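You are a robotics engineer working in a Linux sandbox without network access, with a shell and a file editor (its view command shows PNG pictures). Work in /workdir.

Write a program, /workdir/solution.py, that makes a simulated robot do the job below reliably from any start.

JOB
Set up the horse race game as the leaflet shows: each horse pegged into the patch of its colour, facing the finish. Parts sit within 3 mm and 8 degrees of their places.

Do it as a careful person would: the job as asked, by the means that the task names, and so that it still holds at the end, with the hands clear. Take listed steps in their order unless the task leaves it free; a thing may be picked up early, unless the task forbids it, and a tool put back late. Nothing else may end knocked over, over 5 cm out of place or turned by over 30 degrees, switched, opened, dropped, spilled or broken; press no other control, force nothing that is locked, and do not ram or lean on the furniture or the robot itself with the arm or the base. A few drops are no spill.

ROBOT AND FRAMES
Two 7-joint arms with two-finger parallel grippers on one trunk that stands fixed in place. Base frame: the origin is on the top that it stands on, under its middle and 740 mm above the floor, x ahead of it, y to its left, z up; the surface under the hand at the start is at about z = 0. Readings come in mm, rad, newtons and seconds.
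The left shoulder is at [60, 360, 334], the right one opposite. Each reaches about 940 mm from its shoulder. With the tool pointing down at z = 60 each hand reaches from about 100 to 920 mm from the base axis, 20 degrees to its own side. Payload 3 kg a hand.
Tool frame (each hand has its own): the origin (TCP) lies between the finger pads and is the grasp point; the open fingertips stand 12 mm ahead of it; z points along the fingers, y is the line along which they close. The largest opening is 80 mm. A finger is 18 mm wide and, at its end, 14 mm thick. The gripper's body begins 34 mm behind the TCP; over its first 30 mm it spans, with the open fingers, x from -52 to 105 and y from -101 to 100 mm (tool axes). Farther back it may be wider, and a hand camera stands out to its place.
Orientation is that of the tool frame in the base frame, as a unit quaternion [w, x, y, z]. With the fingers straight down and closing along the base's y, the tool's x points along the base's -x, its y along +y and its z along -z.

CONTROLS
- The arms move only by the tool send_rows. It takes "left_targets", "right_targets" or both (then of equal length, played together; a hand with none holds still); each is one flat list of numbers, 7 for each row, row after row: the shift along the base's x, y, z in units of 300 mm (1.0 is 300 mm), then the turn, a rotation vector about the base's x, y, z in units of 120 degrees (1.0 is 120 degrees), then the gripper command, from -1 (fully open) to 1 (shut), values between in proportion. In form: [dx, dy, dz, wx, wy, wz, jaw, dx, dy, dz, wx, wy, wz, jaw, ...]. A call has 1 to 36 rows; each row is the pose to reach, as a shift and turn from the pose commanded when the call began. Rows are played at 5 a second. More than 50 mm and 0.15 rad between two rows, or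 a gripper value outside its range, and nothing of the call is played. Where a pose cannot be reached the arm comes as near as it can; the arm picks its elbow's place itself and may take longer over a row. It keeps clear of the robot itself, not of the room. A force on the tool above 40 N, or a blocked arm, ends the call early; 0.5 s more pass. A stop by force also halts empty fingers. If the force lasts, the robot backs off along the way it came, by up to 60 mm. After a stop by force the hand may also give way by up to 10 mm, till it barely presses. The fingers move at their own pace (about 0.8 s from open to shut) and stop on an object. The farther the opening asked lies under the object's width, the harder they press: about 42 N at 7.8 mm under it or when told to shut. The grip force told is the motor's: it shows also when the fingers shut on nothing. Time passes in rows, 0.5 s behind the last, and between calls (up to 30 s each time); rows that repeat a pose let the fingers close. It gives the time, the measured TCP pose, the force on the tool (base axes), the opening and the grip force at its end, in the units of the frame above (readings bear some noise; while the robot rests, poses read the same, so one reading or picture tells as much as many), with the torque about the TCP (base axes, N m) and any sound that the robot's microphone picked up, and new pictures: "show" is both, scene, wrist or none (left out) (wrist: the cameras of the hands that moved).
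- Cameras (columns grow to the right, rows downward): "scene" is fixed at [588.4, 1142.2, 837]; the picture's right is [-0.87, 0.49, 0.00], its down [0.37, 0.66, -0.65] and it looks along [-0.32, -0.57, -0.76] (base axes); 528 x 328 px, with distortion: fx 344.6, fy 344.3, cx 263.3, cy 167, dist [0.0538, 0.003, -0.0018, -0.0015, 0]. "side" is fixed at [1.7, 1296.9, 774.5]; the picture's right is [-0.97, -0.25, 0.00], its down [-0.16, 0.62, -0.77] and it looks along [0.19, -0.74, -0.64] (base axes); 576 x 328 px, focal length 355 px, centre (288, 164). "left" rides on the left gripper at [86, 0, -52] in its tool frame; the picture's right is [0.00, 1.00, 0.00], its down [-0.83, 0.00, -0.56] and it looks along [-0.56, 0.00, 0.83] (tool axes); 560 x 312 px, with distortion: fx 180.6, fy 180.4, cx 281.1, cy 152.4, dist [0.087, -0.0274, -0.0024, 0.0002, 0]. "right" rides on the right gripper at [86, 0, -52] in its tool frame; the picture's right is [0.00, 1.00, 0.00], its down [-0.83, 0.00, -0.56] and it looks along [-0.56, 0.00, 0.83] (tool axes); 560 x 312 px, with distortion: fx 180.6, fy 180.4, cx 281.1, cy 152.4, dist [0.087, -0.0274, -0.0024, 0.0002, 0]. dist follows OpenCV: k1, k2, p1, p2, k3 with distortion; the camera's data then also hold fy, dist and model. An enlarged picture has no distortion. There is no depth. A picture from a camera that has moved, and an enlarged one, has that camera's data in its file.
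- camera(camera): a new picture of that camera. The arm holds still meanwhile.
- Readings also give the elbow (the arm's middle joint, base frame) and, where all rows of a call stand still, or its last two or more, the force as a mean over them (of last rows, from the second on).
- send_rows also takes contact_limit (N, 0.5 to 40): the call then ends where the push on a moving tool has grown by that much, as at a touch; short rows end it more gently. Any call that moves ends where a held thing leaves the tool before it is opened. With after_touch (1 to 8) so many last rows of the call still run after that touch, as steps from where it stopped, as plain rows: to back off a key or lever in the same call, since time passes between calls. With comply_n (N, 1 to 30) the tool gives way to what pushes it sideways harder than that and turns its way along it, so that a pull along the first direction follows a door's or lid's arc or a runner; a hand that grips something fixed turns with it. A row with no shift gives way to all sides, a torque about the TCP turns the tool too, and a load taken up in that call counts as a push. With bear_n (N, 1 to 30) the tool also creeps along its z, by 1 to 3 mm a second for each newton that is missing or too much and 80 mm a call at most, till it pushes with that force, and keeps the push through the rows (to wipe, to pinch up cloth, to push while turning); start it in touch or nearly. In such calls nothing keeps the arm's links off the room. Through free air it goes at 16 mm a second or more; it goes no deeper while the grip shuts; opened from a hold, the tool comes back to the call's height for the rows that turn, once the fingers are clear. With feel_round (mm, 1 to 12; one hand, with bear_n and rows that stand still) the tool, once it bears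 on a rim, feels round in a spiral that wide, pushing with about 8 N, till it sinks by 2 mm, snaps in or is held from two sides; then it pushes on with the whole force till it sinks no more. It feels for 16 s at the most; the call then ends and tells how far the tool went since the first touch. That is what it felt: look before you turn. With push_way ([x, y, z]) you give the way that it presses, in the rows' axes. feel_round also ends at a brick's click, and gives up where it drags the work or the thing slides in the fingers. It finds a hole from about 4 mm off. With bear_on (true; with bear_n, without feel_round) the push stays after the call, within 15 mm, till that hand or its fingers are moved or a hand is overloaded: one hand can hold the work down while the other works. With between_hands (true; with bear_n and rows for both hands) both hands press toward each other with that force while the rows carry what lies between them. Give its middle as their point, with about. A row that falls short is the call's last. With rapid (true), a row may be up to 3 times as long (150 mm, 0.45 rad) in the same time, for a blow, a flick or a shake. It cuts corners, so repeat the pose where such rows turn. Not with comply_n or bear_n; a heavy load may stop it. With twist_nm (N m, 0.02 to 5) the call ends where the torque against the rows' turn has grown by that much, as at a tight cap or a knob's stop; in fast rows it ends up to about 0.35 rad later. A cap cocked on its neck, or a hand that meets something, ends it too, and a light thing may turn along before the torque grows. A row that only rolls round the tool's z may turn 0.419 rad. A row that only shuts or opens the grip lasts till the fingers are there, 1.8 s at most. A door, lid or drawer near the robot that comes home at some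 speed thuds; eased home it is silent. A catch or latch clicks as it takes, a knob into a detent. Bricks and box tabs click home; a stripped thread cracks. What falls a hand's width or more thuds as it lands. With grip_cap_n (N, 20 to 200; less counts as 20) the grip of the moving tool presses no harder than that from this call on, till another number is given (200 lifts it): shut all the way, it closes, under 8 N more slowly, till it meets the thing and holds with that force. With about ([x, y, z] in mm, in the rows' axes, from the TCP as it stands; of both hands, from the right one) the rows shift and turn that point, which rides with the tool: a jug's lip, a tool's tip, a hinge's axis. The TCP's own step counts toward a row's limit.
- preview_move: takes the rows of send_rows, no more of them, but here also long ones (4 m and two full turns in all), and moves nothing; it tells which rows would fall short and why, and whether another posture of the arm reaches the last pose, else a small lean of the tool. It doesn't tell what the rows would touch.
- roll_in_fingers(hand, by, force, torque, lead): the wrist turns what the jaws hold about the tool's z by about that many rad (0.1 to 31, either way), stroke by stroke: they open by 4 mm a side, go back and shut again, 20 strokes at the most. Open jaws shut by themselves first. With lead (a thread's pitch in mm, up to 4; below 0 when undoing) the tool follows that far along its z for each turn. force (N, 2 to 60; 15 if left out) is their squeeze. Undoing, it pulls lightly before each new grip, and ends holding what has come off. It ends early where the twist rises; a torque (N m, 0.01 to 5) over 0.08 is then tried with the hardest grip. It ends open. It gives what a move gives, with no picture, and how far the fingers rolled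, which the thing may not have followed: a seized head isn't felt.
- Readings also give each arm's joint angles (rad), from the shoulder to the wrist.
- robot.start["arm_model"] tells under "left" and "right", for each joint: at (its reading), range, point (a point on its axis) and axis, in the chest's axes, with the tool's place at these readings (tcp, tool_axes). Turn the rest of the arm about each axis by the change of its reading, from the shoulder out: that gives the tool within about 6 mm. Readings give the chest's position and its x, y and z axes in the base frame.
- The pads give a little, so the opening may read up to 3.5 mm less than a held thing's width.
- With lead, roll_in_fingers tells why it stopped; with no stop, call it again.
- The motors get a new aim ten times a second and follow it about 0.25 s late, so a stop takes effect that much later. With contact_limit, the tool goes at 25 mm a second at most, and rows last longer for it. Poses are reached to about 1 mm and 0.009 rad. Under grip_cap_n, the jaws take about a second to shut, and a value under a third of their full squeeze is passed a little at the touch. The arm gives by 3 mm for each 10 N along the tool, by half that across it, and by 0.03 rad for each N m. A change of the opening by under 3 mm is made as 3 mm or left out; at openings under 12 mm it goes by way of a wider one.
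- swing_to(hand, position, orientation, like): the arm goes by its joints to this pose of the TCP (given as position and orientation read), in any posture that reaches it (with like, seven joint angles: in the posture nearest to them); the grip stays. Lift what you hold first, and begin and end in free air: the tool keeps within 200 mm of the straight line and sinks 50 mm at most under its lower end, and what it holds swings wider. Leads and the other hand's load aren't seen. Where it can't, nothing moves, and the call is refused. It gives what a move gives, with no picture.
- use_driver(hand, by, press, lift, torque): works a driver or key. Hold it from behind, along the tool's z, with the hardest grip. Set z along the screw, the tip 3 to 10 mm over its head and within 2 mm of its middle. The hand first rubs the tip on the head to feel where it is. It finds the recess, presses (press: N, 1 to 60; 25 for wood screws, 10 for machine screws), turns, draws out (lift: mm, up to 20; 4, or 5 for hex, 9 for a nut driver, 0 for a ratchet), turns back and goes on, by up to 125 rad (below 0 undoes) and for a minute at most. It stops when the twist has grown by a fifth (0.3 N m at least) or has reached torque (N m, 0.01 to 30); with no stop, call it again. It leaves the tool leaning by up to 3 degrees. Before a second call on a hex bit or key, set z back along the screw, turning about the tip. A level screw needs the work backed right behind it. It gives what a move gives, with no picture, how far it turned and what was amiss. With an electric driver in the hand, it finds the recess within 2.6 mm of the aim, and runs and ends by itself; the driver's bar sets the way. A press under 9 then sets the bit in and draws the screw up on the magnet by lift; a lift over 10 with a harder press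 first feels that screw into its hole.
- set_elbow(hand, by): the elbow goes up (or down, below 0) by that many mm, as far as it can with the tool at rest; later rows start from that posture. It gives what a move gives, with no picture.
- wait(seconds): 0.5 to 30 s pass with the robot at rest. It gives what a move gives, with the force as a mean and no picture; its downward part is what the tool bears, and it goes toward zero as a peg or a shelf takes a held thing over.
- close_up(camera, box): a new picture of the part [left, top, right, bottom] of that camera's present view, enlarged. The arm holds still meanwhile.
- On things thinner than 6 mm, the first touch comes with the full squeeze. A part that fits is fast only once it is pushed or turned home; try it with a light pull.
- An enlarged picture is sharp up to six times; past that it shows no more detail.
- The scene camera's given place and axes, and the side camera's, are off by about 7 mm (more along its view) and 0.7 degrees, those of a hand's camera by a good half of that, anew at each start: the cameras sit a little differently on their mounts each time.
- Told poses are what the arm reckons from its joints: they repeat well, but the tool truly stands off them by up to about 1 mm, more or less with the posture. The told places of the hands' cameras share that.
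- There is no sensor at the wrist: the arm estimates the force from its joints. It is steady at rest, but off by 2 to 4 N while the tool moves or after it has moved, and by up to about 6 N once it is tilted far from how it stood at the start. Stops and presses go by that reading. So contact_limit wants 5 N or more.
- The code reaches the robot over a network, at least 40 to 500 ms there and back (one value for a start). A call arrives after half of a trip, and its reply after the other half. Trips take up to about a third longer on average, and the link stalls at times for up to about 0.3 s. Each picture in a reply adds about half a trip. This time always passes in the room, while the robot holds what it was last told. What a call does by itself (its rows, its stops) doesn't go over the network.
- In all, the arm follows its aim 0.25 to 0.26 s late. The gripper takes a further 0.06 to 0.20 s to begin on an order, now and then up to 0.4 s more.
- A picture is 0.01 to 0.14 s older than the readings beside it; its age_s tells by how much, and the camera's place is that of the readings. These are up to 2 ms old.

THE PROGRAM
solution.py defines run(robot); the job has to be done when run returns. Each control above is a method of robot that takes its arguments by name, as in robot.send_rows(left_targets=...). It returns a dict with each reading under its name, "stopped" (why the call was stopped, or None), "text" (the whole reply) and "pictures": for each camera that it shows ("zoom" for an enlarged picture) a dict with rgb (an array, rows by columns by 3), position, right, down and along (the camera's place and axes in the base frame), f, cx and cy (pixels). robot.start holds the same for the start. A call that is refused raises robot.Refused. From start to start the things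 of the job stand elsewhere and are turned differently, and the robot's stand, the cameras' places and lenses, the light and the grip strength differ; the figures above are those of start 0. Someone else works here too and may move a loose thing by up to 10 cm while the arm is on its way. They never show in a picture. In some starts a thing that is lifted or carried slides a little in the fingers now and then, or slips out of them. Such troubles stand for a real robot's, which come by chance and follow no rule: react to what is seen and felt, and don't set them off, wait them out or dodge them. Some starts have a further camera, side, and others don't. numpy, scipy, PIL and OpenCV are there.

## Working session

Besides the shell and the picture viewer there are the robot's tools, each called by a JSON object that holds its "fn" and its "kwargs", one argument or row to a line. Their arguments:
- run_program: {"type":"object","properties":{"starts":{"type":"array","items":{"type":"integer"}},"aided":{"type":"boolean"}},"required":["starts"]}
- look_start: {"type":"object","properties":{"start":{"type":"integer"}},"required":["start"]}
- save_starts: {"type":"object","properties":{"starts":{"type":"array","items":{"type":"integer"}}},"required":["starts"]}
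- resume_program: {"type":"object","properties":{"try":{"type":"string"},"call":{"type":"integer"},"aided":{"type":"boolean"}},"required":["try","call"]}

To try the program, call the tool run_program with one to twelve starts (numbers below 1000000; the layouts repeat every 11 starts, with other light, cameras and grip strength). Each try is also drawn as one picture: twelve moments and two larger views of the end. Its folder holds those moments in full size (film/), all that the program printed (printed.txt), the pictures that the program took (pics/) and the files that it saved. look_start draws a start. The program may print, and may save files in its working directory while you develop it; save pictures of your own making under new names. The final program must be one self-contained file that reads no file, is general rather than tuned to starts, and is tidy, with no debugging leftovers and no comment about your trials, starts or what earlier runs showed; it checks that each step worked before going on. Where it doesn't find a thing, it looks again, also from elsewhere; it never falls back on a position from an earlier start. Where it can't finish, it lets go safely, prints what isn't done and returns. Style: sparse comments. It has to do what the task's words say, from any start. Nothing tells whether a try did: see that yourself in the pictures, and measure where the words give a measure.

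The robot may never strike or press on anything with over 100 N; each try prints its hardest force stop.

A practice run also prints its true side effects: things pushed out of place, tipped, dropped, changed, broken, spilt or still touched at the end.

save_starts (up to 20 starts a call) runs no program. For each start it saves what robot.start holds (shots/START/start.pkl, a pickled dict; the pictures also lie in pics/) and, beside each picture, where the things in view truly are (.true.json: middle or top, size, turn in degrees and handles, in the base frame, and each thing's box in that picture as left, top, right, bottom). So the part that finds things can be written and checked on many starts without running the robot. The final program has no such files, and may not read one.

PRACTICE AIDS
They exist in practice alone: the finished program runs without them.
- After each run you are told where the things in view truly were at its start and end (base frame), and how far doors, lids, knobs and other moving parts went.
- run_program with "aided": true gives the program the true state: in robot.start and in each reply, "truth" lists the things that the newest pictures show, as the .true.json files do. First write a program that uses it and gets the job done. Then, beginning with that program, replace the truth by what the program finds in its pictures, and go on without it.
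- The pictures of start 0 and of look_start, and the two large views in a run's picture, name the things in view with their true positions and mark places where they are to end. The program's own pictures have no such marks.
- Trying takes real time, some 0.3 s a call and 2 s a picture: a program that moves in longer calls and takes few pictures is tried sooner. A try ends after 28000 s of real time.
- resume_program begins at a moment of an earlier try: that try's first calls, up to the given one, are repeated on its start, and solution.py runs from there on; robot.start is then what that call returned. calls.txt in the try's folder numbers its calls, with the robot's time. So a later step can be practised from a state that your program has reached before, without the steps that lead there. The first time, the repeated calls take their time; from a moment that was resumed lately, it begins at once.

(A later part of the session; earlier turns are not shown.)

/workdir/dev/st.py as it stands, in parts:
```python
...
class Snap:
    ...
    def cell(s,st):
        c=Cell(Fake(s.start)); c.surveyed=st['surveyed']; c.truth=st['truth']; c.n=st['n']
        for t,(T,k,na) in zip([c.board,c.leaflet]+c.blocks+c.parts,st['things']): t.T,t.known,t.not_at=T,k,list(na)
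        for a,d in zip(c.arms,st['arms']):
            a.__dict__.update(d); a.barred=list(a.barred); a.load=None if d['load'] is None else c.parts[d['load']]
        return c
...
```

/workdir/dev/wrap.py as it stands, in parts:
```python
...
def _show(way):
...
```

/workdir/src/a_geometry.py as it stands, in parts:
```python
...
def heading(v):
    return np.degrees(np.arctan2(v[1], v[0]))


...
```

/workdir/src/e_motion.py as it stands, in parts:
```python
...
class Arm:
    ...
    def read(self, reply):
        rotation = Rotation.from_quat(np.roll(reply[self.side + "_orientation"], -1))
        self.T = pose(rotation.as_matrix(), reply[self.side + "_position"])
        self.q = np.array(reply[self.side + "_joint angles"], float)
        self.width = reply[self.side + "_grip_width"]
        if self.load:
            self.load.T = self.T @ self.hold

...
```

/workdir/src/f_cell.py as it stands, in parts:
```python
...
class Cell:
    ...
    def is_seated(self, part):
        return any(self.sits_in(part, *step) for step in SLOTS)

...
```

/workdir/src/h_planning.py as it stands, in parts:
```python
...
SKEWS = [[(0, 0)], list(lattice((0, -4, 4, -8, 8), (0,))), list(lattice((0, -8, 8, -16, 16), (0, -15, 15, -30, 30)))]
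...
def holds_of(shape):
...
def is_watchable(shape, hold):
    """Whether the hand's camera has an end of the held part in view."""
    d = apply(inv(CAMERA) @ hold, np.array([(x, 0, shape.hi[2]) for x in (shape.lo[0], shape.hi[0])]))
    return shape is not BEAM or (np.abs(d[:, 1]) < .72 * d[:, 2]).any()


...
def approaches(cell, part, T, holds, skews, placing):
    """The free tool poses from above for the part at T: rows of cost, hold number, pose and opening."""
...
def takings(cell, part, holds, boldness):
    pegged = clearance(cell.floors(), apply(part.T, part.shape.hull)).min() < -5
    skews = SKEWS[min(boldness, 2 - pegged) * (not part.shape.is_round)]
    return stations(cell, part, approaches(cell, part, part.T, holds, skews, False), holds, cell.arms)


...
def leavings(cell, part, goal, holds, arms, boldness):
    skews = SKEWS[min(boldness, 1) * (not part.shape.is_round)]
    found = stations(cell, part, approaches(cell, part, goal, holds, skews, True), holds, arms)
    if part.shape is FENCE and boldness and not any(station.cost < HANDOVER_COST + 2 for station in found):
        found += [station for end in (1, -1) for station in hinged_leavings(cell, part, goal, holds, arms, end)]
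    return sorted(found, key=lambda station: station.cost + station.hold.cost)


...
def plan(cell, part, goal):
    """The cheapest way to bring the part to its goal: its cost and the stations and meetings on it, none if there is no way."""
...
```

```bash
cd /workdir; cat src/j_job.py; cat dev/wrap.py dev/drops.py dev/st.py
```

```text
# ---------------------------------------------------------------- handling the parts

TOUCH, BOARD_DRIFT = 8, 8
HELD_FAST, HELD_LOOSELY = (1, .6, 1, .8, .5, .8), (5, .6, 5, .8, 8, .8)


def inspect(arm, part):
    """Fits a resting part to a new picture, in each pose that it was thought to have: the picture, and its pose or None."""
    shape, finds = part.shape, [Find(max(BORNE_OUT, .52 - .05 * part.doubts), None)]
    view = arm.look(shape.corners(part.T, 18))
    for guess in [part.T] + part.rivals:
        T, support = refine(shape, guess, [view], on_level(shape, guess, .6), blockers=arm.cell.obstructions(part))
        if shape.offset(T, guess) < 8:
            finds.append(Find(support - .03 * (guess is not part.T), T))
    part.rivals = []
    return view, ranked(finds)[0].T


def gauge(arm, view):
    """Measures how the held part lies between the fingers, which counts as changed only where that fits clearly better."""
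    part, blockers = arm.load, arm.cell.obstructions(arm.load)

    def fit(slack, x=0, z=0, pitch=0):
        start = view.tool @ shift(x, 0, z) @ turn("y", pitch) @ arm.grasp
        T, support = refine(part.shape, start, [view], slack, view.tool, blockers=blockers)
        return support, inv(view.tool) @ T

    support, hold = fit(HELD_FAST)
    slips = [(0, 0, 0), (4, 0, 0), (-4, 0, 0), (0, 4, 0), (0, -4, 0), (0, 0, 7), (0, 0, -7)]
    if support < BORNE_OUT + .1:
        slips += list(lattice((0, -9, 9), (0, -9, 9), (0, -14, 14, -28, 28)))
    better, slid = max((fit(HELD_LOOSELY, *slip) for slip in slips), key=lambda pair: pair[0])
    if better > max(support + .06, BORNE_OUT):
        arm.take(part, slid)
    elif support > BORNE_OUT:
        arm.hold = hold
    part.T, arm.is_gauged = arm.T @ arm.hold, max(support, better) > BORNE_OUT


def close_on(arm, hold):
    """Shuts the fingers; True if what they have is as wide as meant."""
    opening = arm.opening
    arm.grip(0)
    if -4.5 < arm.width - hold.width < 3:
        return True
    arm.grip(opening)
    return False


def pick(cell, part, station):
    arm = station.arm
    arm.other.park()
    arm.grip(station.opening)
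    arm.approach(station.q, up=RISE)
    view, seen = inspect(arm, part)
    if seen is None:
        part.doubts += 1
        return hunt(cell, part, [view])
    if part.shape.offset(seen, part.T) > 8:
        part.T = seen
        return
    target = seen @ inv(part.T) @ station.T @ inv(view.tool) @ arm.T
    across = (station.T if part.shape.is_round else part.T @ inv(station.hold.T))[:3, 1]
    way_in = shift(*22 * unit(Z_AXIS - across[2] * across))
    arm.slide(shift(z=RISE - 30) @ way_in @ target, way_in @ target, target, contact_limit=TOUCH)
    if arm.T[2, 3] - target[2, 3] > 3.5 or not close_on(arm, station.hold):
        arm.rise(RISE)
        arm.barred.append(station.q)
        part.known = False
        raise Halt(f"the {part.name} was missed")
    arm.take(part, station.hold.T)
    arm.rise(RISE)
    gauge(arm, arm.look(part.shape.corners(part.T, 12)))


def hand_over(cell, part, meeting):
    giver, taker = meeting.giver, meeting.taker
    taker.park()
    taker.grip(meeting.hold.width + 14)
    giver.approach(meeting.giving)
    taker.approach(meeting.taking, back=BACK_OFF)
    planned = giver.hold
    gauge(giver, giver.look(part.shape.corners(part.T, 12)))
    if part.shape.offset(planned, giver.hold) > 5:
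        return
    view = taker.look(part.shape.corners(part.T, 15))
    seen, support = refine(part.shape, part.T, [view], (2, 2, 2, .6, .6, .6), giver.T)
    target = (seen if support > BORNE_OUT else part.T) @ inv(planned) @ meeting.T @ inv(view.tool) @ taker.T
    taker.slide(target @ shift(z=8 - BACK_OFF), target, contact_limit=TOUCH)
    if np.linalg.norm((taker.T - target)[:3, 3]) > 3.5 or not close_on(taker, meeting.hold):
        taker.slide(taker.T @ shift(z=-BACK_OFF), contact_limit=2 * TOUCH)
        taker.barred.append(meeting.taking)
        raise Halt(f"the {part.name} was not handed over")
    giver.load = None
    taker.take(part, inv(meeting.T) @ planned)
    giver.grip(giver.width + 11)
    giver.slide(giver.T @ shift(z=-BACK_OFF), contact_limit=2 * TOUCH)
    giver.park()
    gauge(taker, taker.look(part.shape.corners(part.T, 12)))


def aim(arm, seat):
    """The tool pose that brings the held part to a pose on the board, by one picture of both."""
    cell, part = arm.cell, arm.load
    view = arm.look(np.vstack([part.shape.corners(part.T, 6), part.shape.corners(cell.board.T @ seat, 30)]))
    gauge(arm, view)
    blockers = cell.part_solids()
    board, support = refine(BOARD, cell.board.T, [view], (5, 5, 1, .15, .15, 2), blockers=blockers, most=900)
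    if support < BORNE_OUT or np.linalg.norm(((board - cell.board.T) @ seat)[:3, 3]) > BOARD_DRIFT:
        arm.rise(RISE)
        find_board(cell)
        raise Halt("the board was not where it had been")
    cell.move_floor(cell.board, shift(*board[:2, 3], cell.board.T[2, 3]) @ turn("z", heading(board[:3, 0])))
    return board @ seat @ inv(arm.hold) @ inv(view.tool) @ arm.T


def height_over(arm, target):
    """How far the higher end of the held part is from being down."""
    ends = apply(arm.hold, arm.load.shape.corners())
    return (apply(arm.T, ends) - apply(target, ends))[:, 2].max()


def insert(arm, target):
    """Lowers the held part onto its place, feeling for the holes if it stands on their rims; True once it is seen there."""
    part, goal = arm.load, target @ arm.hold
    arm.slide(shift(z=PEG + 3) @ target, shift(z=-4) @ target, step=4, contact_limit=6)
    if arm.is_gauged and 3 < height_over(arm, target) < PEG + 4:
        arm.feel_down()
    if not -8 < height_over(arm, target) < 4:
        return False
    gauge(arm, arm.look(part.shape.corners(part.T, 12)))
    return part.shape.offset(part.T, goal) < 6


def push_home(arm, closing):
    """Turns a fence that stands ajar about its one peg, between loosened fingers, till the other peg drops in."""
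    arm.load = None
    arm.grip(19)
    home = closing @ arm.T
    arm.slide(shift(*6 * unit((home - arm.T)[:3, 3])) @ home, step=2, contact_limit=6)
    arm.slide(home, step=3)


def release(arm, opening):
    arm.load = None
    arm.grip(opening)
    arm.rise(RISE)


def place(cell, part, slot, station):
    arm = station.arm
    seat = inv(cell.board.T) @ station.T @ station.hold.T
    arm.other.park()
    arm.approach(station.q, up=RISE)
    target = aim(arm, seat)
    for _ in range(3):
        if part.shape.offset(station.hold.T, arm.hold) > 5:
            return arm.rise(max(0, target[2, 3] + RISE - arm.T[2, 3]))
        arm.slide(shift(z=max(0, PEG + 5 - height_over(arm, target))) @ arm.T, shift(z=PEG + 9) @ target, contact_limit=2 * TOUCH)
        target = aim(arm, seat)
        if insert(arm, target):
            if station.closing is not EYE:
                push_home(arm, station.closing)
            release(arm, station.opening + 6 * (station.closing is not EYE))
            part.T = cell.board.T @ slot
            part.known = check_seat(cell, part, part.T, [arm.look(part.shape.corners(part.T, 18))])
            return
    arm.rise(RISE)
    arm.barred.append(station.q)
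    raise Halt(f"the {part.name} did not go in")


def set_aside(cell, arm):
    """Lays the held part down on a free spot of the table."""
    part, things, opening = arm.load, cell.solids(arm.load), min(80, arm.width + 14)
    rests, spots, rng = resting_poses(part.shape, [0]), table_spots(cell), np.random.default_rng(len(arm.barred))
    poses = np.array([shift(x, y) @ turn("z", rng.uniform(0, 360)) @ rng.choice(rests) @ rng.choice(part.shape.symmetries)
                      for x, y, _ in rng.choice(spots, 3000)])
    tools = poses @ inv(arm.hold)
    free = (tools[:, 2, 2] < -.4) & (clearance(things[1:] + KEEP_OFF, apply(poses, part.shape.hull)).min(1) > 15)
    tools = tools[free & (clearance(things, apply(tools, hand_points(opening, fine=False))).min(1) > 1)][:200]
    q, cost = arm.free_postures(tools, shift(z=RISE) @ tools, things, arm.other.berth(arm.other.rest))
    if not np.isfinite(cost).any():
        raise Halt(f"there is no room to lay down the {part.name}")
    arm.other.park()
    arm.approach(q[cost.argmin()], up=RISE)
    put_down(arm)


def put_down(arm):
    """Lowers the held part till it bears on something, and lets go."""
    part = arm.load
    arm.slide(shift(z=-apply(part.T, part.shape.hull)[:, 2].min() - 5) @ arm.T, contact_limit=6)
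    part.known = False
    release(arm, min(80, arm.width + 14))


# ---------------------------------------------------------------- the job

def choose(cell, name, goal):
    """The part of this name that is easiest to bring to the goal, and the way; strays on the board come first."""
    parts = [part for part in cell.parts if part.name == name and not cell.is_seated(part)]
    parts = [part for part in parts if cell.holder(part)] or parts
    if not any(part.known for part in parts):
        hunt(cell, parts[0])
    best = np.inf, [], None
    for part in sorted((part for part in parts if part.known), key=lambda part: np.linalg.norm(part.centre - goal[:3, 3])):
        if best[0] > HANDOVER_COST + 2:
            cost, steps = plan(cell, part, goal)
            best = min(best, (cost - 30 * cell.stands_on(part, cell.board), steps, part), key=lambda way: way[0])
    if not best[1]:
        for part in parts:
            part.known = bool(cell.holder(part))
        raise Halt(f"there is no way to bring the {name} to its place")
    return best[2], best[1]


def advance(cell, name, slot):
    """Takes the next step towards having a part in this slot."""
    for part in cell.parts:
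        if part.T is not None and not part.known:
            return hunt(cell, part)
    part, steps = choose(cell, name, cell.board.T @ slot)
    if not cell.holder(part):
        pick(cell, part, steps[0])
    elif len(steps) > 2:
        hand_over(cell, part, steps[1])
    else:
        place(cell, part, slot, steps[1])


def attempt(step, *arguments):
    """Takes a step, and gives the trouble that ended it, if any."""
    try:
        step(*arguments)
    except Halt as trouble:
        print("Setback:", trouble)
        return trouble
    return None


def empty_hands(cell):
    for arm in cell.arms:
        for _ in range(3):
            if arm.load:
                attempt(set_aside, cell, arm)
        if arm.load:
            attempt(put_down, arm)


def fill(cell, name, slot):
    """Works at a slot till it is filled or too much has gone wrong, starting afresh with empty hands now and then."""
    for _ in range(3):
        for arm in cell.arms:
            arm.barred.clear()
        setbacks = []
        for _ in range(24):
            if not cell.is_filled(name, slot) and len(setbacks) < 4 and Lost not in map(type, setbacks):
                setbacks += filter(None, [attempt(advance, cell, name, slot)])
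        empty_hands(cell)
        if Lost in map(type, setbacks):
            return


def review(cell):
    """Checks the board and each part on it from above, and from other sides what is left in doubt."""
    slots, views = {part: inv(cell.board.T) @ part.T for part in cell.parts if cell.is_seated(part)}, []
    for _ in range(3):
        for view in tour(cell, np.array([part.centre for part in slots]), views) if slots else ():
            board, support = refine(BOARD, cell.board.T, [view], on_level(BOARD, cell.board.T), most=900, blockers=cell.part_solids())
            if support > BORNE_OUT and BOARD.offset(board, cell.board.T) < BOARD_DRIFT:
                view.remount(inv(view.told) @ cell.board.T @ inv(board) @ view.T)
            else:
                find_board(cell)
            views.append(view)
        for part, slot in slots.items():
            part.known = check_seat(cell, part, cell.board.T @ slot, views)
        slots = {part: slot for part, slot in slots.items() if not cell.is_seated(part)}


def run(robot):
    cell = Cell(robot)
    try:
        get_ready(cell)
        for _ in range(3):
            for name, slot in cell.unfilled():
                if name != "beam" or all(step[0] != "post" for step in cell.unfilled()):
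                    fill(cell, name, slot)
            attempt(review, cell)
            if not cell.unfilled():
                break
    except (Halt, robot.Refused) as trouble:
        print("Stopped:", trouble)
    for arm in cell.arms:
        attempt(arm.park)
    undone = ", ".join(name for name, _ in cell.unfilled())
    print(f"Not set up: {undone}" if undone else "The game is set up.")


# DEV
import pickle,time,sys,io,traceback
np.set_printoptions(precision=1,suppress=True,linewidth=220)
def _show(way):
    if not way[1]: return 'NO WAY'
    o=f'{way[0]:.1f}'
    for st in way[1]:
        if isinstance(st,Station):
            if st.T is None: continue
            o+=f' [{st.arm.side[0]} c{st.cost:.1f} tilt{angle(st.T[:3,2],-Z_AXIS):.0f} roll{np.degrees(np.arcsin(st.T[2,1])):.0f} at{inv(st.hold.T)[:3,3].round()} w{st.hold.width:.0f}+{st.opening-st.hold.width:.0f}{"" if st.closing is EYE else " HINGE"}]'
        else: o+=f' <meet {st.giver.chain.frames(st.giving)[0,6,:3,3].round()} w{st.hold.width:.0f}>'
    return o
_K=np.array([1,1,1,57.3,57.3,57.3])
class _Rec:
    def __init__(s,robot,log):
        s.robot,s.start,s.Refused,s.log,s.n,s.t=robot,robot.start,robot.Refused,log,0,0
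        s.out=open('rec.pkl','wb'); pickle.dump(robot.start,s.out); s.truth=[]
    def __getattr__(s,name):
        def f(**k):
            s.n+=1
            if s.n>1800: s.log('CALL CAP'); raise RuntimeError('call cap')
            try: r=getattr(s.robot,name)(**k)
            except s.Refused as e:
                pickle.dump((name,k,str(e)),s.out); s.log('  REFUSED',name,k.get('hand'),np.array(k.get('position',0)),str(e)[:160]); raise
            q=dict(r); q['pictures']={c:dict(p,rgb=cv2.imencode('.png',p['rgb'])[1].tobytes()) for c,p in r.get('pictures',{}).items()}
            pickle.dump((name,k,q),s.out); s.out.flush(); s.t=r.get('t',s.t); s.truth=r.get('truth') or s.truth
            if name=='send_rows' and r['stopped']:
                sd='left' if 'left_targets' in k else 'right'
                s.log('   rows',sd[0],len(k[sd+'_targets'])//7,np.array(r[sd+'_position']),'F',np.array(r[sd+'_force']),'w',r[sd+'_grip_width'],str(r['stopped']).split('):')[-1][:50])
            if name=='swing_to' and r['stopped']: s.log('   SWING STOPPED',r['text'][:300])
            for line in r.get('text','').split('\n'):
                if 'sound' in line.lower() or 'heard' in line.lower(): s.log('   SOUND',line[:200])
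            return r
        return f
def _snapper(G,R,path):
    """dumps cell states at each advance and stock-taking"""
    import pickle
    out=open(path,'wb'); V=G['View']; init=V.__init__; seen={}
    def init2(s,picture,cast=1,mount=G['EYE'],blockers=()):
        init(s,picture,cast,mount,blockers); s.args=(picture,cast)
    V.__init__=init2
    def solid(b): return ('box',b.T,b.half) if hasattr(b,'half') else ('ball',b.centre,b.extent)
    def state(c):
        things=[c.board,c.leaflet]+c.blocks+c.parts
        return dict(n=R.n,surveyed=c.surveyed,truth=R.truth,things=[(t.T,t.known,t.not_at) for t in things],
                    arms=[dict({k:getattr(a,k) for k in('T','q','width','mount','hold','grasp','opening','reluctance','barred','rest')},load=c.parts.index(a.load) if a.load else None) for a in c.arms])
    def view(v):
        if getattr(v,'key',None) is None:
            v.key=len(seen); seen[v.key]=1; p,cast=v.args
            pickle.dump(('view',v.key,dict(p,rgb=G['cv2'].imencode('.png',p['rgb'])[1].tobytes()),cast,G['inv'](v.told)@v.T,[solid(b) for b in v.blockers]),out)
        return v.key
    adv,stock=G['advance'],G['take_stock']
    def advance(c,name,slot,*a):
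        pickle.dump(('advance',state(c),name,slot),out); out.flush(); return adv(c,name,slot,*a)
    def take_stock(c,views,*a,**k):
        pickle.dump(('stock',state(c),[view(v) for v in views]),out); out.flush(); return stock(c,views,*a,**k)
    G['advance'],G['take_stock']=advance,take_stock
_run=run
def run(robot):
    G=globals(); file=open('log.txt','w'); t0=time.process_time()
    def log(*a): print(f'{R.n:4d} {R.t:6.1f} {time.process_time()-t0:4.0f}',*a,file=file,flush=True)
    R=_Rec(robot,log); depth=[]; sup=[]; held=[]; G['LOG']=log; _snapper(G,R,'snap.pkl')
    def tr(name,centre):
        ts=[t for t in R.truth if name in t['name']]
        if not ts: return ''
        t=min(ts,key=lambda t:np.linalg.norm(centre-t['centre'])); return f"| true {np.array(t['centre'])-centre} yaw {t['yaw']} tilt {t.get('tilt')}"
    def hook(name,before=None,after=None):
        f=G[name]
        def g(*a,**k):
            if before: before(*a,**k)
            depth.append(name)
            try: r=f(*a,**k)
            except Halt as e:
                if len(depth)<3: log('HALT in',name,e)
                raise
            finally: depth.pop()
            if after: after(r,*a,**k)
            return r
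        G[name]=g
    names={HORSE:'horse',FENCE:'fence',CUP:'cup',POST:'post',BEAM:'beam',BOARD:'board'}
    def refined(r,shape,T,views,*a,**k):
        sup.append(r[1])
        if depth and depth[-1] in('inspect','aim','hand_over','review'):
            v=views[0]; ax=v.tool if depth[-1]=='gauge' else EYE; C=apply(r[0],shape.centre)
            d=np.r_[(C-apply(T,shape.centre))@ax[:3,:3],untwist(r[0]@inv(T))[3:]@ax[:3,:3]*57.3]
            log('    fit',depth[-1],names[shape],f'{r[1]:.2f}',d,f'yaw {heading(r[0][:3,0]):.1f} tilt {angle(r[0][:3,2],Z_AXIS):.1f}',tr(names[shape],C))
    hook('refine',None,refined)
    hook('glimpse_board',None,lambda r,c:log('glimpse',round(r.score,2),r.T is not None and (r.T[:2,3],round(heading(r.T[:3,0])))))
    hook('find_board',None,lambda r,c:log('board',len(r),c.board.T[:3,3],round(heading(c.board.T[:3,0]),1)))
    hook('align_camera',None,lambda r,a,*_:log('align',a.side,r,untwist(a.mount)*_K,a.cell.board.T[:3,3],round(heading(a.cell.board.T[:3,0]),1)))
    hook('tour',None,lambda r,*a,**k:log('tour',[v.eye for v in r]))
    hook('search',None,lambda r,th,*a,**k:log('   search',th.name,[(round(float(f.score),2),*apply(f.T,th.shape.centre).round().astype(int).tolist()) for f in r[:5]]))
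    hook('tumbled_finds',None,lambda r,th,*a,**k:log('   tumbled',th.name,[(round(float(f.score),2),*apply(f.T,th.shape.centre).round().astype(int).tolist(),round(angle(f.T[:3,2],Z_AXIS))) for f in ranked(r)[:4]]))
    hook('is_doubtful',None,lambda r,th,*a:r and log('   doubtful',th.name))
    hook('take_stock',None,lambda r,c,v:log('stock; missing',[p.name for p in c.parts+c.blocks if not p.known],c.leaflet.T is not None))
    hook('hunt',lambda c,p,*a:log('HUNT',p.name),lambda r,c,p,*a:log(' found',p.name,p.centre,f'tilt {angle(p.T[:3,2],Z_AXIS):.0f}',len(p.rivals),tr(p.name,p.centre)))
    hook('plan',None,lambda r,c,p,g:log(' plan',p.name,p.centre,_show(r)))
    hook('fill',lambda c,n,s:log('=== ',n,s[:3,3]))
    for n in('pick','hand_over','place'): hook(n,(lambda n:lambda *a:log(' ',n))(n))
    for n in('inspect','aim'): hook(n)
    hook('close_on',None,lambda r,a,h:log('   closed',r,a.width,h.width))
    hook('insert',None,lambda r,a,t:log('   INSERT',r,round(height_over(a,t),1),(a.T-t)[:3,3]))
    def gauged(r,a,v):
        d=a.hold@inv(a.grasp); C=a.load.centre
        log('    gauge',' '.join(f'{s:.2f}' for s in sup[:8]),f'n{len(sup)} {max(sup):.2f}','SLID' if a.grasp is not held[0] else '',(a.hold-held[0])[:3,3],(untwist(a.hold@inv(held[0]))*_K)[3:],f'tilt {angle(a.load.T[:3,2],Z_AXIS):.1f}',tr(names[a.load.shape],C))
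    def gauging(a,v): sup.clear(); held[:]=[a.grasp]
    hook('gauge',gauging,gauged)
    hook('check_seat',lambda *a:sup.clear(),lambda r,c,p,seat,v:log('    seat',p.name,r,p.T is seat,' '.join(f'{s:.2f}' for s in sup),tr(names[p.shape],apply(seat,p.shape.centre))))
    hook('review',lambda c:log('REVIEW')); hook('set_aside',lambda *a:log('SET ASIDE'))
    _run(R); log('end')


import random
_run2=run
def run(robot):
    G=globals(); rng=random.Random(int(robot.start['pictures']['scene']['rgb'].sum())); done=set(); where=[None]
    def drop(arm,p):
        if arm.load and arm.load not in done and rng.random()<p:
            done.add(arm.load); G['LOG']('DROP',arm.load.name,where[0],arm.load.centre)
            arm.grip(min(80,arm.width+14)); arm.grip(0); arm.check({'stopped':None})
    for n in('pick','hand_over','place','insert'):
        def mk(n,f):
            def g(*a): where[0]=n; return f(*a)
            return g
        G[n]=mk(n,G[n])
    g0=G['gauge']; s0=Arm.swing
    def gauge(arm,view): drop(arm,{'pick':.15,'hand_over':.05,'place':.12,'insert':0}[where[0]]); g0(arm,view)
    def swing(arm,q): r=s0(arm,q); drop(arm,.1); return r
    G['gauge']=gauge; Arm.swing=swing
    _run2(robot)
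exec(open('/workdir/dev/rec.py').read())
np.set_printoptions(precision=1,suppress=True,linewidth=220)
exec(open('/workdir/dev/wrap.py').read().split('_K=')[0].replace('# DEV',''))
class Snap:
    def __init__(s,run):
        s.dir=glob.glob(f'/workdir/runs/{run}')[0]; s.start=pickle.load(open(s.dir+'/rec.pkl','rb')); f=open(s.dir+'/snap.pkl','rb'); s.pics={}; s.steps=[]
        try:
            while True:
                e=pickle.load(f)
                if e[0]=='view': s.pics[e[1]]=e[2:]
                else: s.steps.append(e)
        except (EOFError,pickle.UnpicklingError): pass
    def cell(s,st):
        c=Cell(Fake(s.start)); c.surveyed=st['surveyed']; c.truth=st['truth']; c.n=st['n']
        for t,(T,k,na) in zip([c.board,c.leaflet]+c.blocks+c.parts,st['things']): t.T,t.known,t.not_at=T,k,list(na)
        for a,d in zip(c.arms,st['arms']):
            a.__dict__.update(d); a.barred=list(a.barred); a.load=None if d['load'] is None else c.parts[d['load']]
        return c
    def view(s,key):
        p,cast,mount,bl=s.pics[key]; p=dict(p,rgb=cv2.imdecode(np.frombuffer(p['rgb'],np.uint8),1))
        v=View(p,cast,mount,[Box(-b[2],b[2],b[1]) if b[0]=='box' else Ball(b[1],b[2]) for b in bl]); v.raw=p['rgb']; return v
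    def at(s,kind,n,i=0):
        e=[e for e in s.steps if e[0]==kind and e[1]['n']>=n][i]; c=s.cell(e[1])
        return (c,e[2],e[3]) if kind=='advance' else (c,[s.view(k) for k in e[2]])
```

```bash
cd /workdir; cat src/d_vision.py src/d2_matching.py src/g_finding.py; cat dev/rec.py dev/ed.py; ls dev runs
```

```text
# ---------------------------------------------------------------- seeing

def colour_cast(rgb):
    """The camera's gain for each colour, from the grey things that fill most of a picture."""
    tone = np.log(rgb.reshape(-1, 3)[::7] + 1.0)
    tone = tone[(tone.min(1) > 3.7) & (tone.max(1) < 5.45)]
    tone, cast = tone - tone.mean(1, keepdims=True), np.zeros(3)
    for radius in (.25, .12, .06):
        cast = np.median(np.vstack([tone[np.linalg.norm(tone - cast, axis=1) < radius], cast]), 0)
    return np.exp(cast).astype(np.float32)


class View:
    def __init__(self, picture, cast=1, mount=EYE, blockers=()):
        axes = np.column_stack([picture[k] for k in ("right", "down", "along")])
        self.told = pose(Rotation.from_matrix(axes).as_matrix(), picture["position"])
        self.tool, self.blockers = self.told @ inv(CAMERA), list(blockers)
        self.f, self.principal = picture["f"], np.array([picture["cx"], picture["cy"]])
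        self.size = np.array(picture["rgb"].shape[1::-1])
        self.rgb = cv2.GaussianBlur(picture["rgb"].astype(np.float32) / cast, (0, 0), .7)
        tone = np.log(self.rgb + 14)
        grey = tone.mean(2, keepdims=True)
        self.tone = grey + 2 * (tone - grey)
        self.remount(mount)

    def remount(self, mount):
        self.T = self.told @ mount
        self.eye = self.T[:3, 3]

    def project(self, X):
        d = (X - self.eye) @ self.T[:3, :3]
        return d[..., :2] / np.maximum(d[..., 2:], 1e-3) * self.f + self.principal

    def shows(self, X, blockers=()):
        uv = self.project(X)
        inside = ((uv > 2) & (uv < self.size - 3)).all(-1)
        inside[inside] = ~hidden(self.blockers + list(blockers), X[inside], self.eye)
        return inside

    def sample(self, image, uv):
        uv = np.clip(uv, -1, 2000).astype(np.float32)
        return cv2.remap(image, uv[..., 0], uv[..., 1], cv2.INTER_LINEAR, borderMode=cv2.BORDER_REPLICATE)


def visible_lines(shape, T, view, blockers, most):
    eye = apply(inv(T), view.eye)
    lines = shape.lines(eye)
    keep = np.flatnonzero(view.shows(apply(T, lines[0] + .5 * lines[2]), blockers))
    keep = keep[np.linspace(0, len(keep) - 1, min(len(keep), most)).astype(int)]
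    keep = keep[~shape.shades(lines[0][keep] + .55 * lines[2][keep], eye)]
    return [column[keep] for column in lines]


def probe_lines(lines, T, view, spread):
    """Searches across each edge: its direction, its offset in mm, its weight and how well it is borne out."""
    X, tangent, _, _, polarity = lines
    across = unit(np.cross(tangent, X - apply(inv(T), view.eye)))
    uv = view.project(apply(T, X))
    normal = unit(view.project(apply(T, X + .1 * tangent)) - uv)[:, ::-1] * [1, -1]
    scale = dot(view.project(apply(T, X + .1 * across)) - uv, normal) * 10
    normal, scale = normal * np.sign(scale)[:, None], np.abs(scale) + 1e-6
    sigma = np.maximum(spread * scale, .8)
    pitch = np.maximum(.8, sigma / 3.2)[:, None]
    steps = np.arange(-10, 11) * pitch
    profile = view.sample(view.tone, uv[:, None] + steps[..., None] * normal[:, None])
    change = profile[:, 2:] - profile[:, :-2]
    strength = np.where(polarity[:, None] != 0, (-polarity[:, None] * change.mean(2)).clip(0), np.sqrt((change ** 2).mean(2)))
    before, peak, after = strength[:, :-2], strength[:, 1:-1], strength[:, 2:]
    is_peak = (peak > before) & (peak >= after)
    offset = is_peak * (steps[:, 2:-2] + pitch * .5 * (before - after) / np.minimum(before - 2 * peak + after, -1e-6))
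    weight = is_peak * peak ** 2 / (peak ** 2 + .01) * np.exp(-.5 * (offset / sigma[:, None]) ** 2)
    support = weight.max(1)
    weight = weight ** 2 * np.sqrt(peak)
    return across, dot(weight, offset) / (weight.sum(1) + 1e-9) / scale, support * (spread * scale / sigma) ** 2, support


def on_level(shape, T, give=.02):
    """The slack of a thing that rests on a level top."""
    return 30, 30, give, give / 3, give / 3, .02 if shape.is_round and abs(T[2, 2]) > .9 else 30


def refine(shape, T, views, slack, axes=None, spreads=(2.5, 1.5, .8, .4), blockers=(), most=500):
    """Fits the shape's edges to the pictures: its pose, and how well the edges, those of its ends too, are borne out.

    Slack is how far (mm, degrees) it may leave T along the axes.
    """
    base = pose(np.eye(3) if axes is None else axes[:3, :3], apply(T, shape.centre))
    stiffness = np.diag(1 / (np.array(slack) * np.repeat([1, np.pi / 180], 3)) ** 2)
    change, start = np.zeros(6), inv(base) @ T
    for spread in spreads:
        lines = [visible_lines(shape, T, view, blockers, most) for view in views]
        seen = [(found, view) for found, view in zip(lines, views) if len(found[0]) > 5]
        for _ in range(3):
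            normal, pull, local = stiffness.copy(), -stiffness @ change, inv(base) @ T
            for found, view in seen:
                across, offset, weight, _ = probe_lines(found, T, view, spread)
                across = across @ local[:3, :3].T
                slope = np.hstack([across, np.cross(apply(local, found[0]) - change[:3], across)])
                weight = weight * np.where(found[3], 1, .5) / (2 * spread) ** 2
                normal += slope.T * weight @ slope
                pull += slope.T * weight @ offset
            change += 1.3 * np.linalg.solve(normal, pull)
            T = base @ twist(change) @ start
    probes = [np.column_stack(probe_lines(found, T, view, .4))[found[3]] for found, view in seen]
    lengthwise, support = np.vstack(probes + [np.zeros((8, 6))])[:, [0, 5]].T
    return T, min(support.mean(), .22 + (support @ lengthwise ** 2 + .05) / (lengthwise @ lengthwise + .5))


def lock_on_board(view, board):
    """The board's pose as the picture has it, tried from ever farther round the given one, and its support."""
    fits = []
    for reach in (13, 26):
        if not fits or fits[0][1] < .6:
            fits += [refine(BOARD, board @ shift(*offset), [view], [30] * 6, spreads=(6, 4, 2.5, 1.5, .8, .4, .4), most=900)
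                     for offset in lattice(*[span(-reach, reach, 13)] * 2)]
            fits.sort(key=lambda fit: -fit[1])
    return fits[0]


def calibrate(views, board, give):
    """The camera's true place on its hand and the board's pose, which may shift by give; None if the pictures don't tell."""
    fits = [(view, *lock_on_board(view, board)) for view in views]
    pairs = [(view, T) for view, T, support in fits if support > .5]
    corners = lattice((-70, 70), (-60, 60), (0,))
    leeway = np.array([4, 4, 4, .008, .008, .008, give, give, .5, .001, .001, give / 300])

    def gaps(v):
        true = apply(board @ twist(v[6:]), corners)
        return np.array([apply(view.told @ twist(v[:6]) @ inv(view.told) @ T, corners) - true for view, T in pairs])

    while len(pairs) >= (2 if give > 1 else 1):
        v = least_squares(lambda v: np.append(gaps(v), v / leeway), np.zeros(12), loss="soft_l1").x
        errors = np.linalg.norm(gaps(v), axis=-1).mean(1)
        if errors.max() < 4:
            return twist(v[:6]), board @ twist(v[6:])
        del pairs[errors.argmax()]
    return None


# ---------------------------------------------------------------- finding things by their colours

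# Hue and its tolerance in degrees, least and most saturation.
HUES = {"red": (1, 10, .38, 2), "orange": (21.5, 5.5, .56, 2), "wood": (33, 6, .27, .72), "yellow": (43.5, 6, .56, 2),
        "gold": (39, 10, .62, 2), "green": (128, 25, .2, 2), "blue": (222, 16, .33, 2), "purple": (273, 20, .22, 2)}
PLAN_LEVEL, UNSEEN = 20, .25


def ramp(value, start, end):
    return np.clip((value - start) / (end - start), 0, 1)


def disc(radius):
    return cv2.getStructuringElement(cv2.MORPH_ELLIPSE, (2 * int(max(1, round(radius))) + 1,) * 2)


def grain(image, scale):
    """Edges as a field of vectors at twice their angle, so that a dark and a light side count alike."""
    image = image.reshape(*image.shape[:2], -1)
    slope = (np.gradient(image, axis=0) + 1j * np.gradient(image, axis=1)) ** 2
    field = slope.mean(2) / (np.abs(slope).mean(2) + scale ** 2)
    return np.dstack([field.real, field.imag]).astype(np.float32)


class Plan:
    """A picture laid flat on a level plane, as a map for each colour."""

    def __init__(self, view, lo, hi, step, blockers=(), known=()):
        self.view, self.lo, self.step, self.known, self.maps = view, np.array(lo, float), step, known, {}
        xs, ys = (np.arange(a, b, step) for a, b in zip(lo, hi))
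        X = lattice(xs, ys, [PLAN_LEVEL]).reshape(len(xs), len(ys), 3)
        uv = view.project(X)
        self.rgb = view.sample(view.rgb, uv)
        self.hue, self.saturation, self.value = cv2.split(cv2.cvtColor(self.rgb, cv2.COLOR_RGB2HSV))
        ground = view.eye + (X[::2, ::2] - view.eye) * (view.eye[2] - 4) / (view.eye[2] - PLAN_LEVEL)
        self.seen = cv2.resize(view.shows(ground, blockers).astype(np.float32), self.hue.shape[::-1])
        self.grain = grain(view.sample(view.tone, uv), .07) * self.seen[..., None]

    def cells(self, X):
        eye = self.view.eye
        flat = eye + (X - eye) * ((eye[2] - PLAN_LEVEL) / np.maximum(eye[2] - X[..., 2:], 20))
        return np.rint((flat[..., :2] - self.lo) / self.step).astype(int)

    def likeness(self, colour):
        if colour in HUES:
            hue, tolerance, least, most = HUES[colour]
            off = (self.hue - hue + 180) % 360 - 180
            return (np.exp(-np.abs(off / tolerance) ** 3 / 2) * ramp(self.saturation, least - .1, least + .1)
                    * ramp(self.saturation, most + .08, most - .08) * ramp(self.value, 15, 35))
        level = self.rgb[..., 1].clip(0, 255)
        ground = cv2.medianBlur(level.astype(np.uint8), int(75 / self.step) | 1)
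        contrast = (level + 5) / (ground + 5.0)
        return (ramp(contrast, 1.12, 1.45) if colour == "white" else ramp(contrast, .72, .48)) * ramp(self.saturation, .38, .24)

    def map(self, colour):
        """How like the colour each cell is, leaving out what the known things account for."""
        if colour not in self.maps:
            taken = np.zeros(self.hue.shape, np.uint8)
            for thing in self.known:
                cells = self.cells(apply(thing.T, thing.shape.skin[thing.colours == colour]))
                cells = cells[((cells >= 0) & (cells < taken.shape)).all(1)]
                taken[cells[:, 0], cells[:, 1]] = 1
            taken = cv2.dilate(taken, disc(6 / self.step))
            self.maps[colour] = (self.likeness(colour) * (1 - taken) * self.seen).astype(np.float32)
        return self.maps[colour]

    def cut(self, image, corner, size):
        offset = np.float32([[1, 0, -corner[1]], [0, 1, -corner[0]]])
        return cv2.warpAffine(image, offset, (int(size[1]), int(size[0])), flags=cv2.INTER_NEAREST)

    def scores(self, thing, T, reach):
        """How well the thing's colours and its outline fit, for each shift of T by up to reach cells."""
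        shape, eye = thing.shape, apply(inv(T), self.view.eye)
        front = np.flatnonzero(shape.normals @ (eye - shape.centre) > 0)
        front = front[np.argsort(shape.skin[front] @ (eye - shape.centre))]
        cells, border = self.cells(apply(T, shape.skin[front])), 3
        corner = cells.min(0) - border
        cells, size = cells - corner, cells.max(0) - corner + border + 1
        nearest = np.full(size, -1)
        nearest[cells[:, 0], cells[:, 1]] = front
        body = cv2.morphologyEx((nearest >= 0).astype(np.float32), cv2.MORPH_CLOSE, disc(1))
        surround, palette = cv2.dilate(body, disc(border)) - body, thing.palette[nearest]
        weight = (nearest >= 0) * (palette >= 0) * (.25 + (shape.normals[nearest] @ T[2, :3]).clip(0))
        outline = grain(cv2.GaussianBlur(body, (3, 3), 0), .4)
        window = corner - reach, size + 2 * reach
        colours, unseen = 0, UNSEEN * (1 - self.cut(self.seen, *window))
        for index, colour in enumerate(thing.shades):
            stencil = weight * (palette == index) / (weight.sum() + 1e-6) - (colour == thing.colour) * .6 * surround / surround.sum()
            colours += cv2.matchTemplate(self.cut(self.map(colour), *window) + unseen, stencil.astype(np.float32), cv2.TM_CCORR)
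        edges = cv2.matchTemplate(self.cut(self.grain, *window), outline, cv2.TM_CCORR)
        return np.array([colours, edges / np.linalg.norm(outline, axis=2).sum()])

    def worth(self, centre, radius):
        """How much the picture tells of a place: the share that it shows, times its sharpness there."""
        cells = int(radius / self.step) + 1
        share = self.cut(self.seen, self.cells(centre) - cells, (2 * cells, 2 * cells)).mean()
        return share * min(2.5, self.view.f / np.linalg.norm(centre - self.view.eye))

    def peaks(self, thing):
        """Spots where the thing's colour stands out in a streak of about its size."""
        _, width, length = np.sort(thing.shape.hi - thing.shape.lo) / (2 * self.step)
        image = cv2.resize(self.map(thing.colour), None, fx=.5, fy=.5, interpolation=cv2.INTER_AREA)
        half, blur, best = int(max(.5 * length, 1.2 * width)) + 2, width / 6 + .5, 0
        u, v = np.mgrid[-half:half + 1, -half:half + 1]
        for a in np.linspace(0, np.pi, int(4 + .6 * length / blur), endpoint=False):
            along, across = u * np.cos(a) + v * np.sin(a), v * np.cos(a) - u * np.sin(a)
            middle, flanks = (np.exp(-((np.abs(across) - aside) / blur) ** 2 / 2) * (np.abs(along) < .42 * length)
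                              for aside in (0, .75 * width + 1.5))
            kernel = middle / middle.sum() - flanks / flanks.sum()
            best = np.maximum(best, cv2.filter2D(image, -1, kernel, borderType=cv2.BORDER_CONSTANT))
        cells = np.argwhere((best == cv2.dilate(best, np.ones((7, 7)))) & (best > .07))
        return [(best[tuple(cell)], self.lo + (2 * cell + .5) * self.step) for cell in cells]


Find = namedtuple("Find", "score T")


def resting_poses(shape, floors):
    """The ways in which a shape may rest on floors at these heights, with its middle over the origin."""
    poses = []
    for tilt, period in shape.stances.items():
        T = turn("x", tilt) @ shift(*-shape.centre)
        T = shift(z=-apply(T, shape.skin)[:, 2].min()) @ T
        heights = floors + [floor - PEG for floor in floors if floor and not tilt and shape is not BEAM]
        count = max(1, round(period / min(15, 4.5 + 600 / shape.size)))
        poses += [shift(z=z) @ turn("z", period * (k / count - .5)) @ T for z in heights for k in range(count)]
    return poses


def telling(plans, shape, centre, count):
    """The plans that tell most about a place, with their weights."""
    pairs = sorted(((plan.worth(centre, shape.size / 3), plan) for plan in plans), key=lambda pair: -pair[0])
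    used = [pair for pair in pairs[:count] if pair[0] > .3 * pairs[0][0]]
    return [(worth / sum(worth for worth, _ in used), plan) for worth, plan in used]


def is_borne(shape, T, floors):
    """Whether a thing at T rests on the table or on one of the floors, without being sunk into one."""
    X = apply(T, shape.hull)
    gap = clearance(floors, X)
    return gap[shape.hull[:, 2] > -.5].min() > -3.5 and (X[:, 2].min() < 3 or gap[X[:, 2] < X[:, 2].min() + 1].min() < 1.5)


def rate(thing, T, used, reach):
    """The best place within reach of T over the level, by the thing's colours and outline."""
    step = used[0][1].step
    cells = int(reach / step)
    scores = sum(weight * np.tensordot([.5, 1.2], plan.scores(thing, T, cells), 1) for weight, plan in used)
    best = np.array(np.unravel_index(scores.argmax(), scores.shape))
    return Find(scores.max(), shift(*(best - cells) * step) @ T)


def ranked(finds):
    return sorted(finds, key=lambda find: -find.score)


def distinct(shape, finds, gap, count):
    """The best finds that lie this far from each other."""
    kept = []
    for find in ranked(finds):
        if len(kept) < count and all(shape.offset(find.T, other.T) > gap for other in kept):
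            kept.append(find)
    return kept


def match(thing, plans, eye, spot, floors):
    """Poses at which the thing's colours fit round a spot seen from eye, the best first."""
    shape, centre = thing.shape, np.append(spot, PLAN_LEVEL)
    used, found = telling(plans, shape, centre, 2), []
    heights = {round(box.centre[2] + box.extent[2]) for box in floors if box.distance(centre) < .6 * shape.size}
    for T in resting_poses(shape, [0] + sorted(heights)[-1:]) if used else ():
        rise = (apply(T, shape.centre)[2] - PLAN_LEVEL) / (eye[2] - PLAN_LEVEL)
        found.append(rate(thing, shift(*spot + (eye[:2] - spot) * rise) @ T, used, max(20, .2 * shape.size)))
    return [find for find in ranked(found)[:40] if not floors or is_borne(shape, find.T, floors)]


def headroom(shape, T, floors):
    """How far a thing at T can sink before it meets the table or a floor."""
    X = apply(T, shape.hull)
    tops = [(floor.distance(X * [1, 1, 0] + Z_AXIS) < 0) * 2 * floor.half[2] for floor in floors]
    return (X[:, 2] - np.max(tops + [0 * X[:, 2]], 0)).min()


def tumble(thing, centre, plans, floors):
    """Poses at any tilt at which the thing's colours fit round a place, as of one that fell and leans on something."""
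    shape, rng = thing.shape, np.random.default_rng(0)
    used, middle = telling(plans, shape, centre, 3), shift(*-shape.centre)
    levers = np.linalg.norm(np.cross(np.eye(3), shape.hi - shape.lo), axis=1) / 2
    finds = []
    for R in Rotation.random(1200, random_state=rng).as_matrix() if used else ():
        T, ray = pose(R, centre) @ middle, used[0][1].view.eye - centre
        if np.ptp(apply(T, shape.hull)[:, 2]) < 105:
            T = shift(*-headroom(shape, T, floors) * ray / ray[2]) @ T
            finds.append(rate(thing, T, used, max(20, .2 * shape.size)))
    for spread in (8, 6, 4, 3, 2, 1.5):
        finds = distinct(shape, finds, 1.5 * spread, 8)
        for T, jolt in itertools.product([find.T for find in finds], spread * rng.normal(size=(20, 4))):
            T = shift(z=.6 * jolt[3]) @ T @ inv(middle) @ twist(np.r_[0, 0, 0, jolt[:3] / levers]) @ middle
            finds.append(rate(thing, shift(z=max(0, -PEG - headroom(shape, T, floors))) @ T, used, 4 + 2 * spread))
    return distinct(shape, finds, 5, 6)


def judge(thing, T, plans, blockers, give=.02):
    """Fits the thing to the pictures from T on, and tells how well its edges and colours are borne out."""
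    shape, edges, colours = thing.shape, 0, 0
    used = telling(plans, shape, apply(T, shape.centre), 3)
    spreads = [spread for spread in (6, 4, 2.5, 1.5, .8) if spread <= 1.5 * plans[0].step]
    T, _ = refine(shape, T, [plan.view for _, plan in used], on_level(shape, T, give), None, spreads, blockers, 250)
    for weight, plan in used:
        own, support = refine(shape, T, [plan.view], (1, 1, .5, .5, .5, 1), None, (.7, .4), blockers, 300)
        edges += weight * support
        colours += weight * plan.scores(thing, own, 1)[0].max()
    return Find(edges + .5 * colours, own if len(used) == 1 else T)


def search(thing, plans, floors=(), blockers=(), spots=5):
    """Where the thing may be, the likeliest place first."""
    shape, tried, rough = thing.shape, [], []
    for plan in plans:
        plan.maps.pop(thing.colour, None)
    peaks = sorted(((*peak, plan.view.eye) for plan in plans for peak in plan.peaks(thing)), key=lambda peak: -peak[0])
    for strength, spot, eye in peaks:
        if len(tried) < spots and strength > .25 * peaks[0][0] and all(np.linalg.norm(spot - other) > max(16, .16 * shape.size) for other in tried):
            tried.append(spot)
            rough += match(thing, plans, eye, spot, floors)[:10]
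    rough, corners, starts = ranked(rough), shape.corners(), []
    for score, T in rough:
        gaps = [np.abs(apply(T, corners) - apply(other, corners)).max() for other in starts]
        if score > .45 * rough[0][0] and min(gaps, default=99) > 8 and sum(np.linalg.norm(apply(T - other, shape.centre)) < 30 for other in starts) < 4:
            starts.append(T)
    return ranked(judge(thing, T, plans, blockers) for T in starts[:4 + spots])
import sys,glob,json,time,pickle,os
ORDER='a_geometry b_shapes b2_models c_kinematics d_vision d2_matching g_finding e_motion f_cell h_planning i_survey j_job'.split()
LIBS=ORDER
exec(open('/workdir/dev/lib.py').read())
def records(run):
    f=open(glob.glob(f'/workdir/runs/{run}*/rec.pkl')[0],'rb'); o=[]
    try:
        while True: o.append(pickle.load(f))
    except (EOFError,pickle.UnpicklingError): pass
    return o
def decode(r):
    return dict(r,pictures={c:dict(p,rgb=cv2.imdecode(np.frombuffer(p['rgb'],np.uint8),1)) for c,p in r['pictures'].items()})
class Fake:
    Refused=Exception
    def __init__(s,start): s.start=start
def sub(f,a,b,n=1):
    s=open('/workdir/src/'+f+'.py').read(); assert s.count(a)>=1,(f,a); assert n!=1 or s.count(a)==1,(f,a,s.count(a)); open('/workdir/src/'+f+'.py','w').write(s.replace(a,b))
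def between(f,a,b,new):
    s=open('/workdir/src/'+f+'.py').read(); i=s.index(a); j=s.index(b,i) if b else len(s); open('/workdir/src/'+f+'.py','w').write(s[:i]+new+s[j:])
dev:
O.pkl
base.py
boardfit.py
both.sh
c1.py
c2.py
cache
data.py
drops.py
e1.py
e2.py
e3.py
e4.py
e5.py
e6.py
e7.py
e8.py
e9.py
ed.py
g.png
g1.png
g1.py
g2.png
g2.py
g3.png
grid.py
kin.py
l1.py
lib.py
listtruth.py
m010.pkl
m1.py
m2.py
m3.py
m_left.png
m_scene.png
mk.sh
mont.py
p1.py
p2.py
p3.py
p4.py
p5.py
p6.py
p7.py
probe.py
probe2.py
probe3.py
probe4.py
r1.py
r2.py
r3.py
r4.py
r5.py
r6.py
r7.py
r8.py
rec.py
replay.py
s1.py
s10.py
s11.py
s2.py
s3.py
s4.py
s5.py
s6.py
s7.py
s8.py
s9.py
show.py
snap.py
snapcode.py
st.py
t1.py
t2.py
t3.py
t4.py
t5.py
t_kin.py
util.py
v1.py
v2.py
world.py
wrap.py

runs:
002_start1
003_start2
004_start2
005_start2
006_start2
007_start10
008_start10
009_start10
010_start0
011_start0
011_start8
012_start1
012_start19
012_start2
012_start5
012_start7
013_start10
014_start10
014_start11
014_start3
014_start30
014_start4
014_start6
014_start9
015_start3
016_start3
017_start0
017_start8
018_start8
019_start4
020_start4
021_start4
022_start4
023_start0
023_start1
023_start10
023_start2
023_start3
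023_start4
023_start5
023_start6
023_start7
023_start8
023_start9
024_start101
024_start102
024_start103
024_start104
024_start105
024_start106
024_start107
024_start108
024_start109
024_start110
024_start111
```

```bash
cd /workdir; cp -r src src_bak6; cat > dev/n1.py <<'E'
exec(open('/workdir/dev/st.py').read())
CASES=[(101,634),(102,424),(105,440),(110,577),(111,617),(109,884),(103,370),(104,349),(110,450),(104,484),(102,405),(109,1007)]
for st,n in CASES:
    S=Snap(f'024_start{st}'); 
    es=[e for e in S.steps if e[0]=='advance' and e[1]['n']<=n]; c=S.cell(es[-1][1]); name,slot=es[-1][2:]
    print('==',st,n,c.n,name,slot[:3,3],'board',c.board.T[:3,3],round(heading(c.board.T[:3,0])),'leaflet',c.leaflet.T[:3,3],round(heading(c.leaflet.T[:3,0])))
    for p in c.parts:
        if p.name==name and p.known and not c.is_seated(p):
            t0=time.time(); H=holds_of(p.shape); 
            fs=[approaches(c,p,p.T,H,SKEWS[b],False) for b in (0,2)]
            tk=takings(c,p,H,2)
            lv=leavings(c,p,c.board.T@slot,[h for h in H if is_watchable(p.shape,h.T)],c.arms,2)
            print('  ',p.centre,'x',p.T[:3,0].round(2).tolist(),'z',p.T[:3,2].round(2).tolist(),'approaches',[len(f) for f in fs],'takings',len(tk),'leavings',len(lv),_show(plan(c,p,c.board.T@slot)),round(time.time()-t0))
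E
python3 dev/n1.py
```

```text
== 101 634 634 cup [158.  18.   0.] board [337.7 180.6  22.9] -91 leaflet [510.4 138.1   0.7] 2
== 102 424 424 post [116. 122.   0.] board [330.7  36.   22.5] -86 leaflet [518.3  14.9   0.7] 1
== 105 440 440 fence [-104. -122.    0.] board [321.8 272.9  21.4] -91 leaflet [488.3 331.    0.7] 0
   [162.  257.8  15.7] x [0.59, 0.78, 0.23] z [-0.8, 0.6, 0.0] approaches [18, 274] takings 0 leavings 15 NO WAY 15
   [116.9  28.7  20. ] x [0.75, 0.66, -0.0] z [0.0, -0.0, 1.0] approaches [315, 7376] takings 300 leavings 15 12.4 [l c3.6 tilt45 roll4 at[54.  0. 25.] w10+15] [l c6.1 tilt45 roll0 at[54.  0. 25.] w10+7] 40
== 110 577 577 fence [-104. -122.    0.] board [320.2 469.1  21.8] -92 leaflet [521.1 481.    0.7] -1
   [145.9 568.2   5. ] x [0.22, 0.98, 0.0] z [0.98, -0.22, -0.0] approaches [0, 18] takings 2 leavings 177 21.8 [l c6.1 tilt8 roll8 at[ 30. -13.  18.] w20+16] <meet [390. 396. 237.] w20> <meet [492. 349. 187.] w8> [l c1.4 tilt45 roll0 at[27.  0. 28.] w8+7] 6
   [501.4 421.7   5. ] x [0.18, -0.98, -0.0] z [-0.98, -0.18, -0.0] approaches [0, 0] takings 0 leavings 177 NO WAY 8
== 111 617 617 fence [  24. -122.    0.] board [361.6 276.7  22.8] -90 leaflet [523.4 267.5   0.6] 1
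== 109 884 884 beam [116.   0.  75.] board [316.  -28.7  21.7] -90 leaflet [506.1  33.4   0.7] -2
== 103 370 370 fence [  24. -122.    0.] board [309.  385.9  22.1] -91 leaflet [517.8 387.8   0.7] 0
== 104 349 349 orange horse [-132.  -54.    0.] board [343.4 382.2  21.4] -88 leaflet [518.  407.8   0.7] 0
== 110 450 450 fence [ 24. 122.   0.] board [320.  468.1  21.8] -92 leaflet [521.1 481.    0.7] -1
== 104 484 484 fence [-104.  122.    0.] board [343.7 385.2  21.4] -88 leaflet [518.  407.8   0.7] 0
== 102 405 405 post [116. 122.   0.] board [330.7  36.   22.5] -86 leaflet [518.3  14.9   0.7] 1
   [ 415.7 -248.7   58. ] x [1.0, 0.0, 0.0] z [-0.0, 0.0, 1.0] approaches [1840, 45118] takings 171 leavings 152 0.2 [l c0.1 tilt0 roll0 at[-0.  0. 57.] w14+14] [l c0.1 tilt0 roll0 at[-0.  0. 57.] w14+7] 45
   [444.6 -34.2  30. ] x [-0.82, -0.58, 0.0] z [-0.58, 0.82, -0.03] approaches [0, 21] takings 0 leavings 154 NO WAY 28
== 109 1007 1007 post [ 116. -122.    0.] board [316.  -28.7  21.7] -90 leaflet [506.1  33.4   0.7] -2
```

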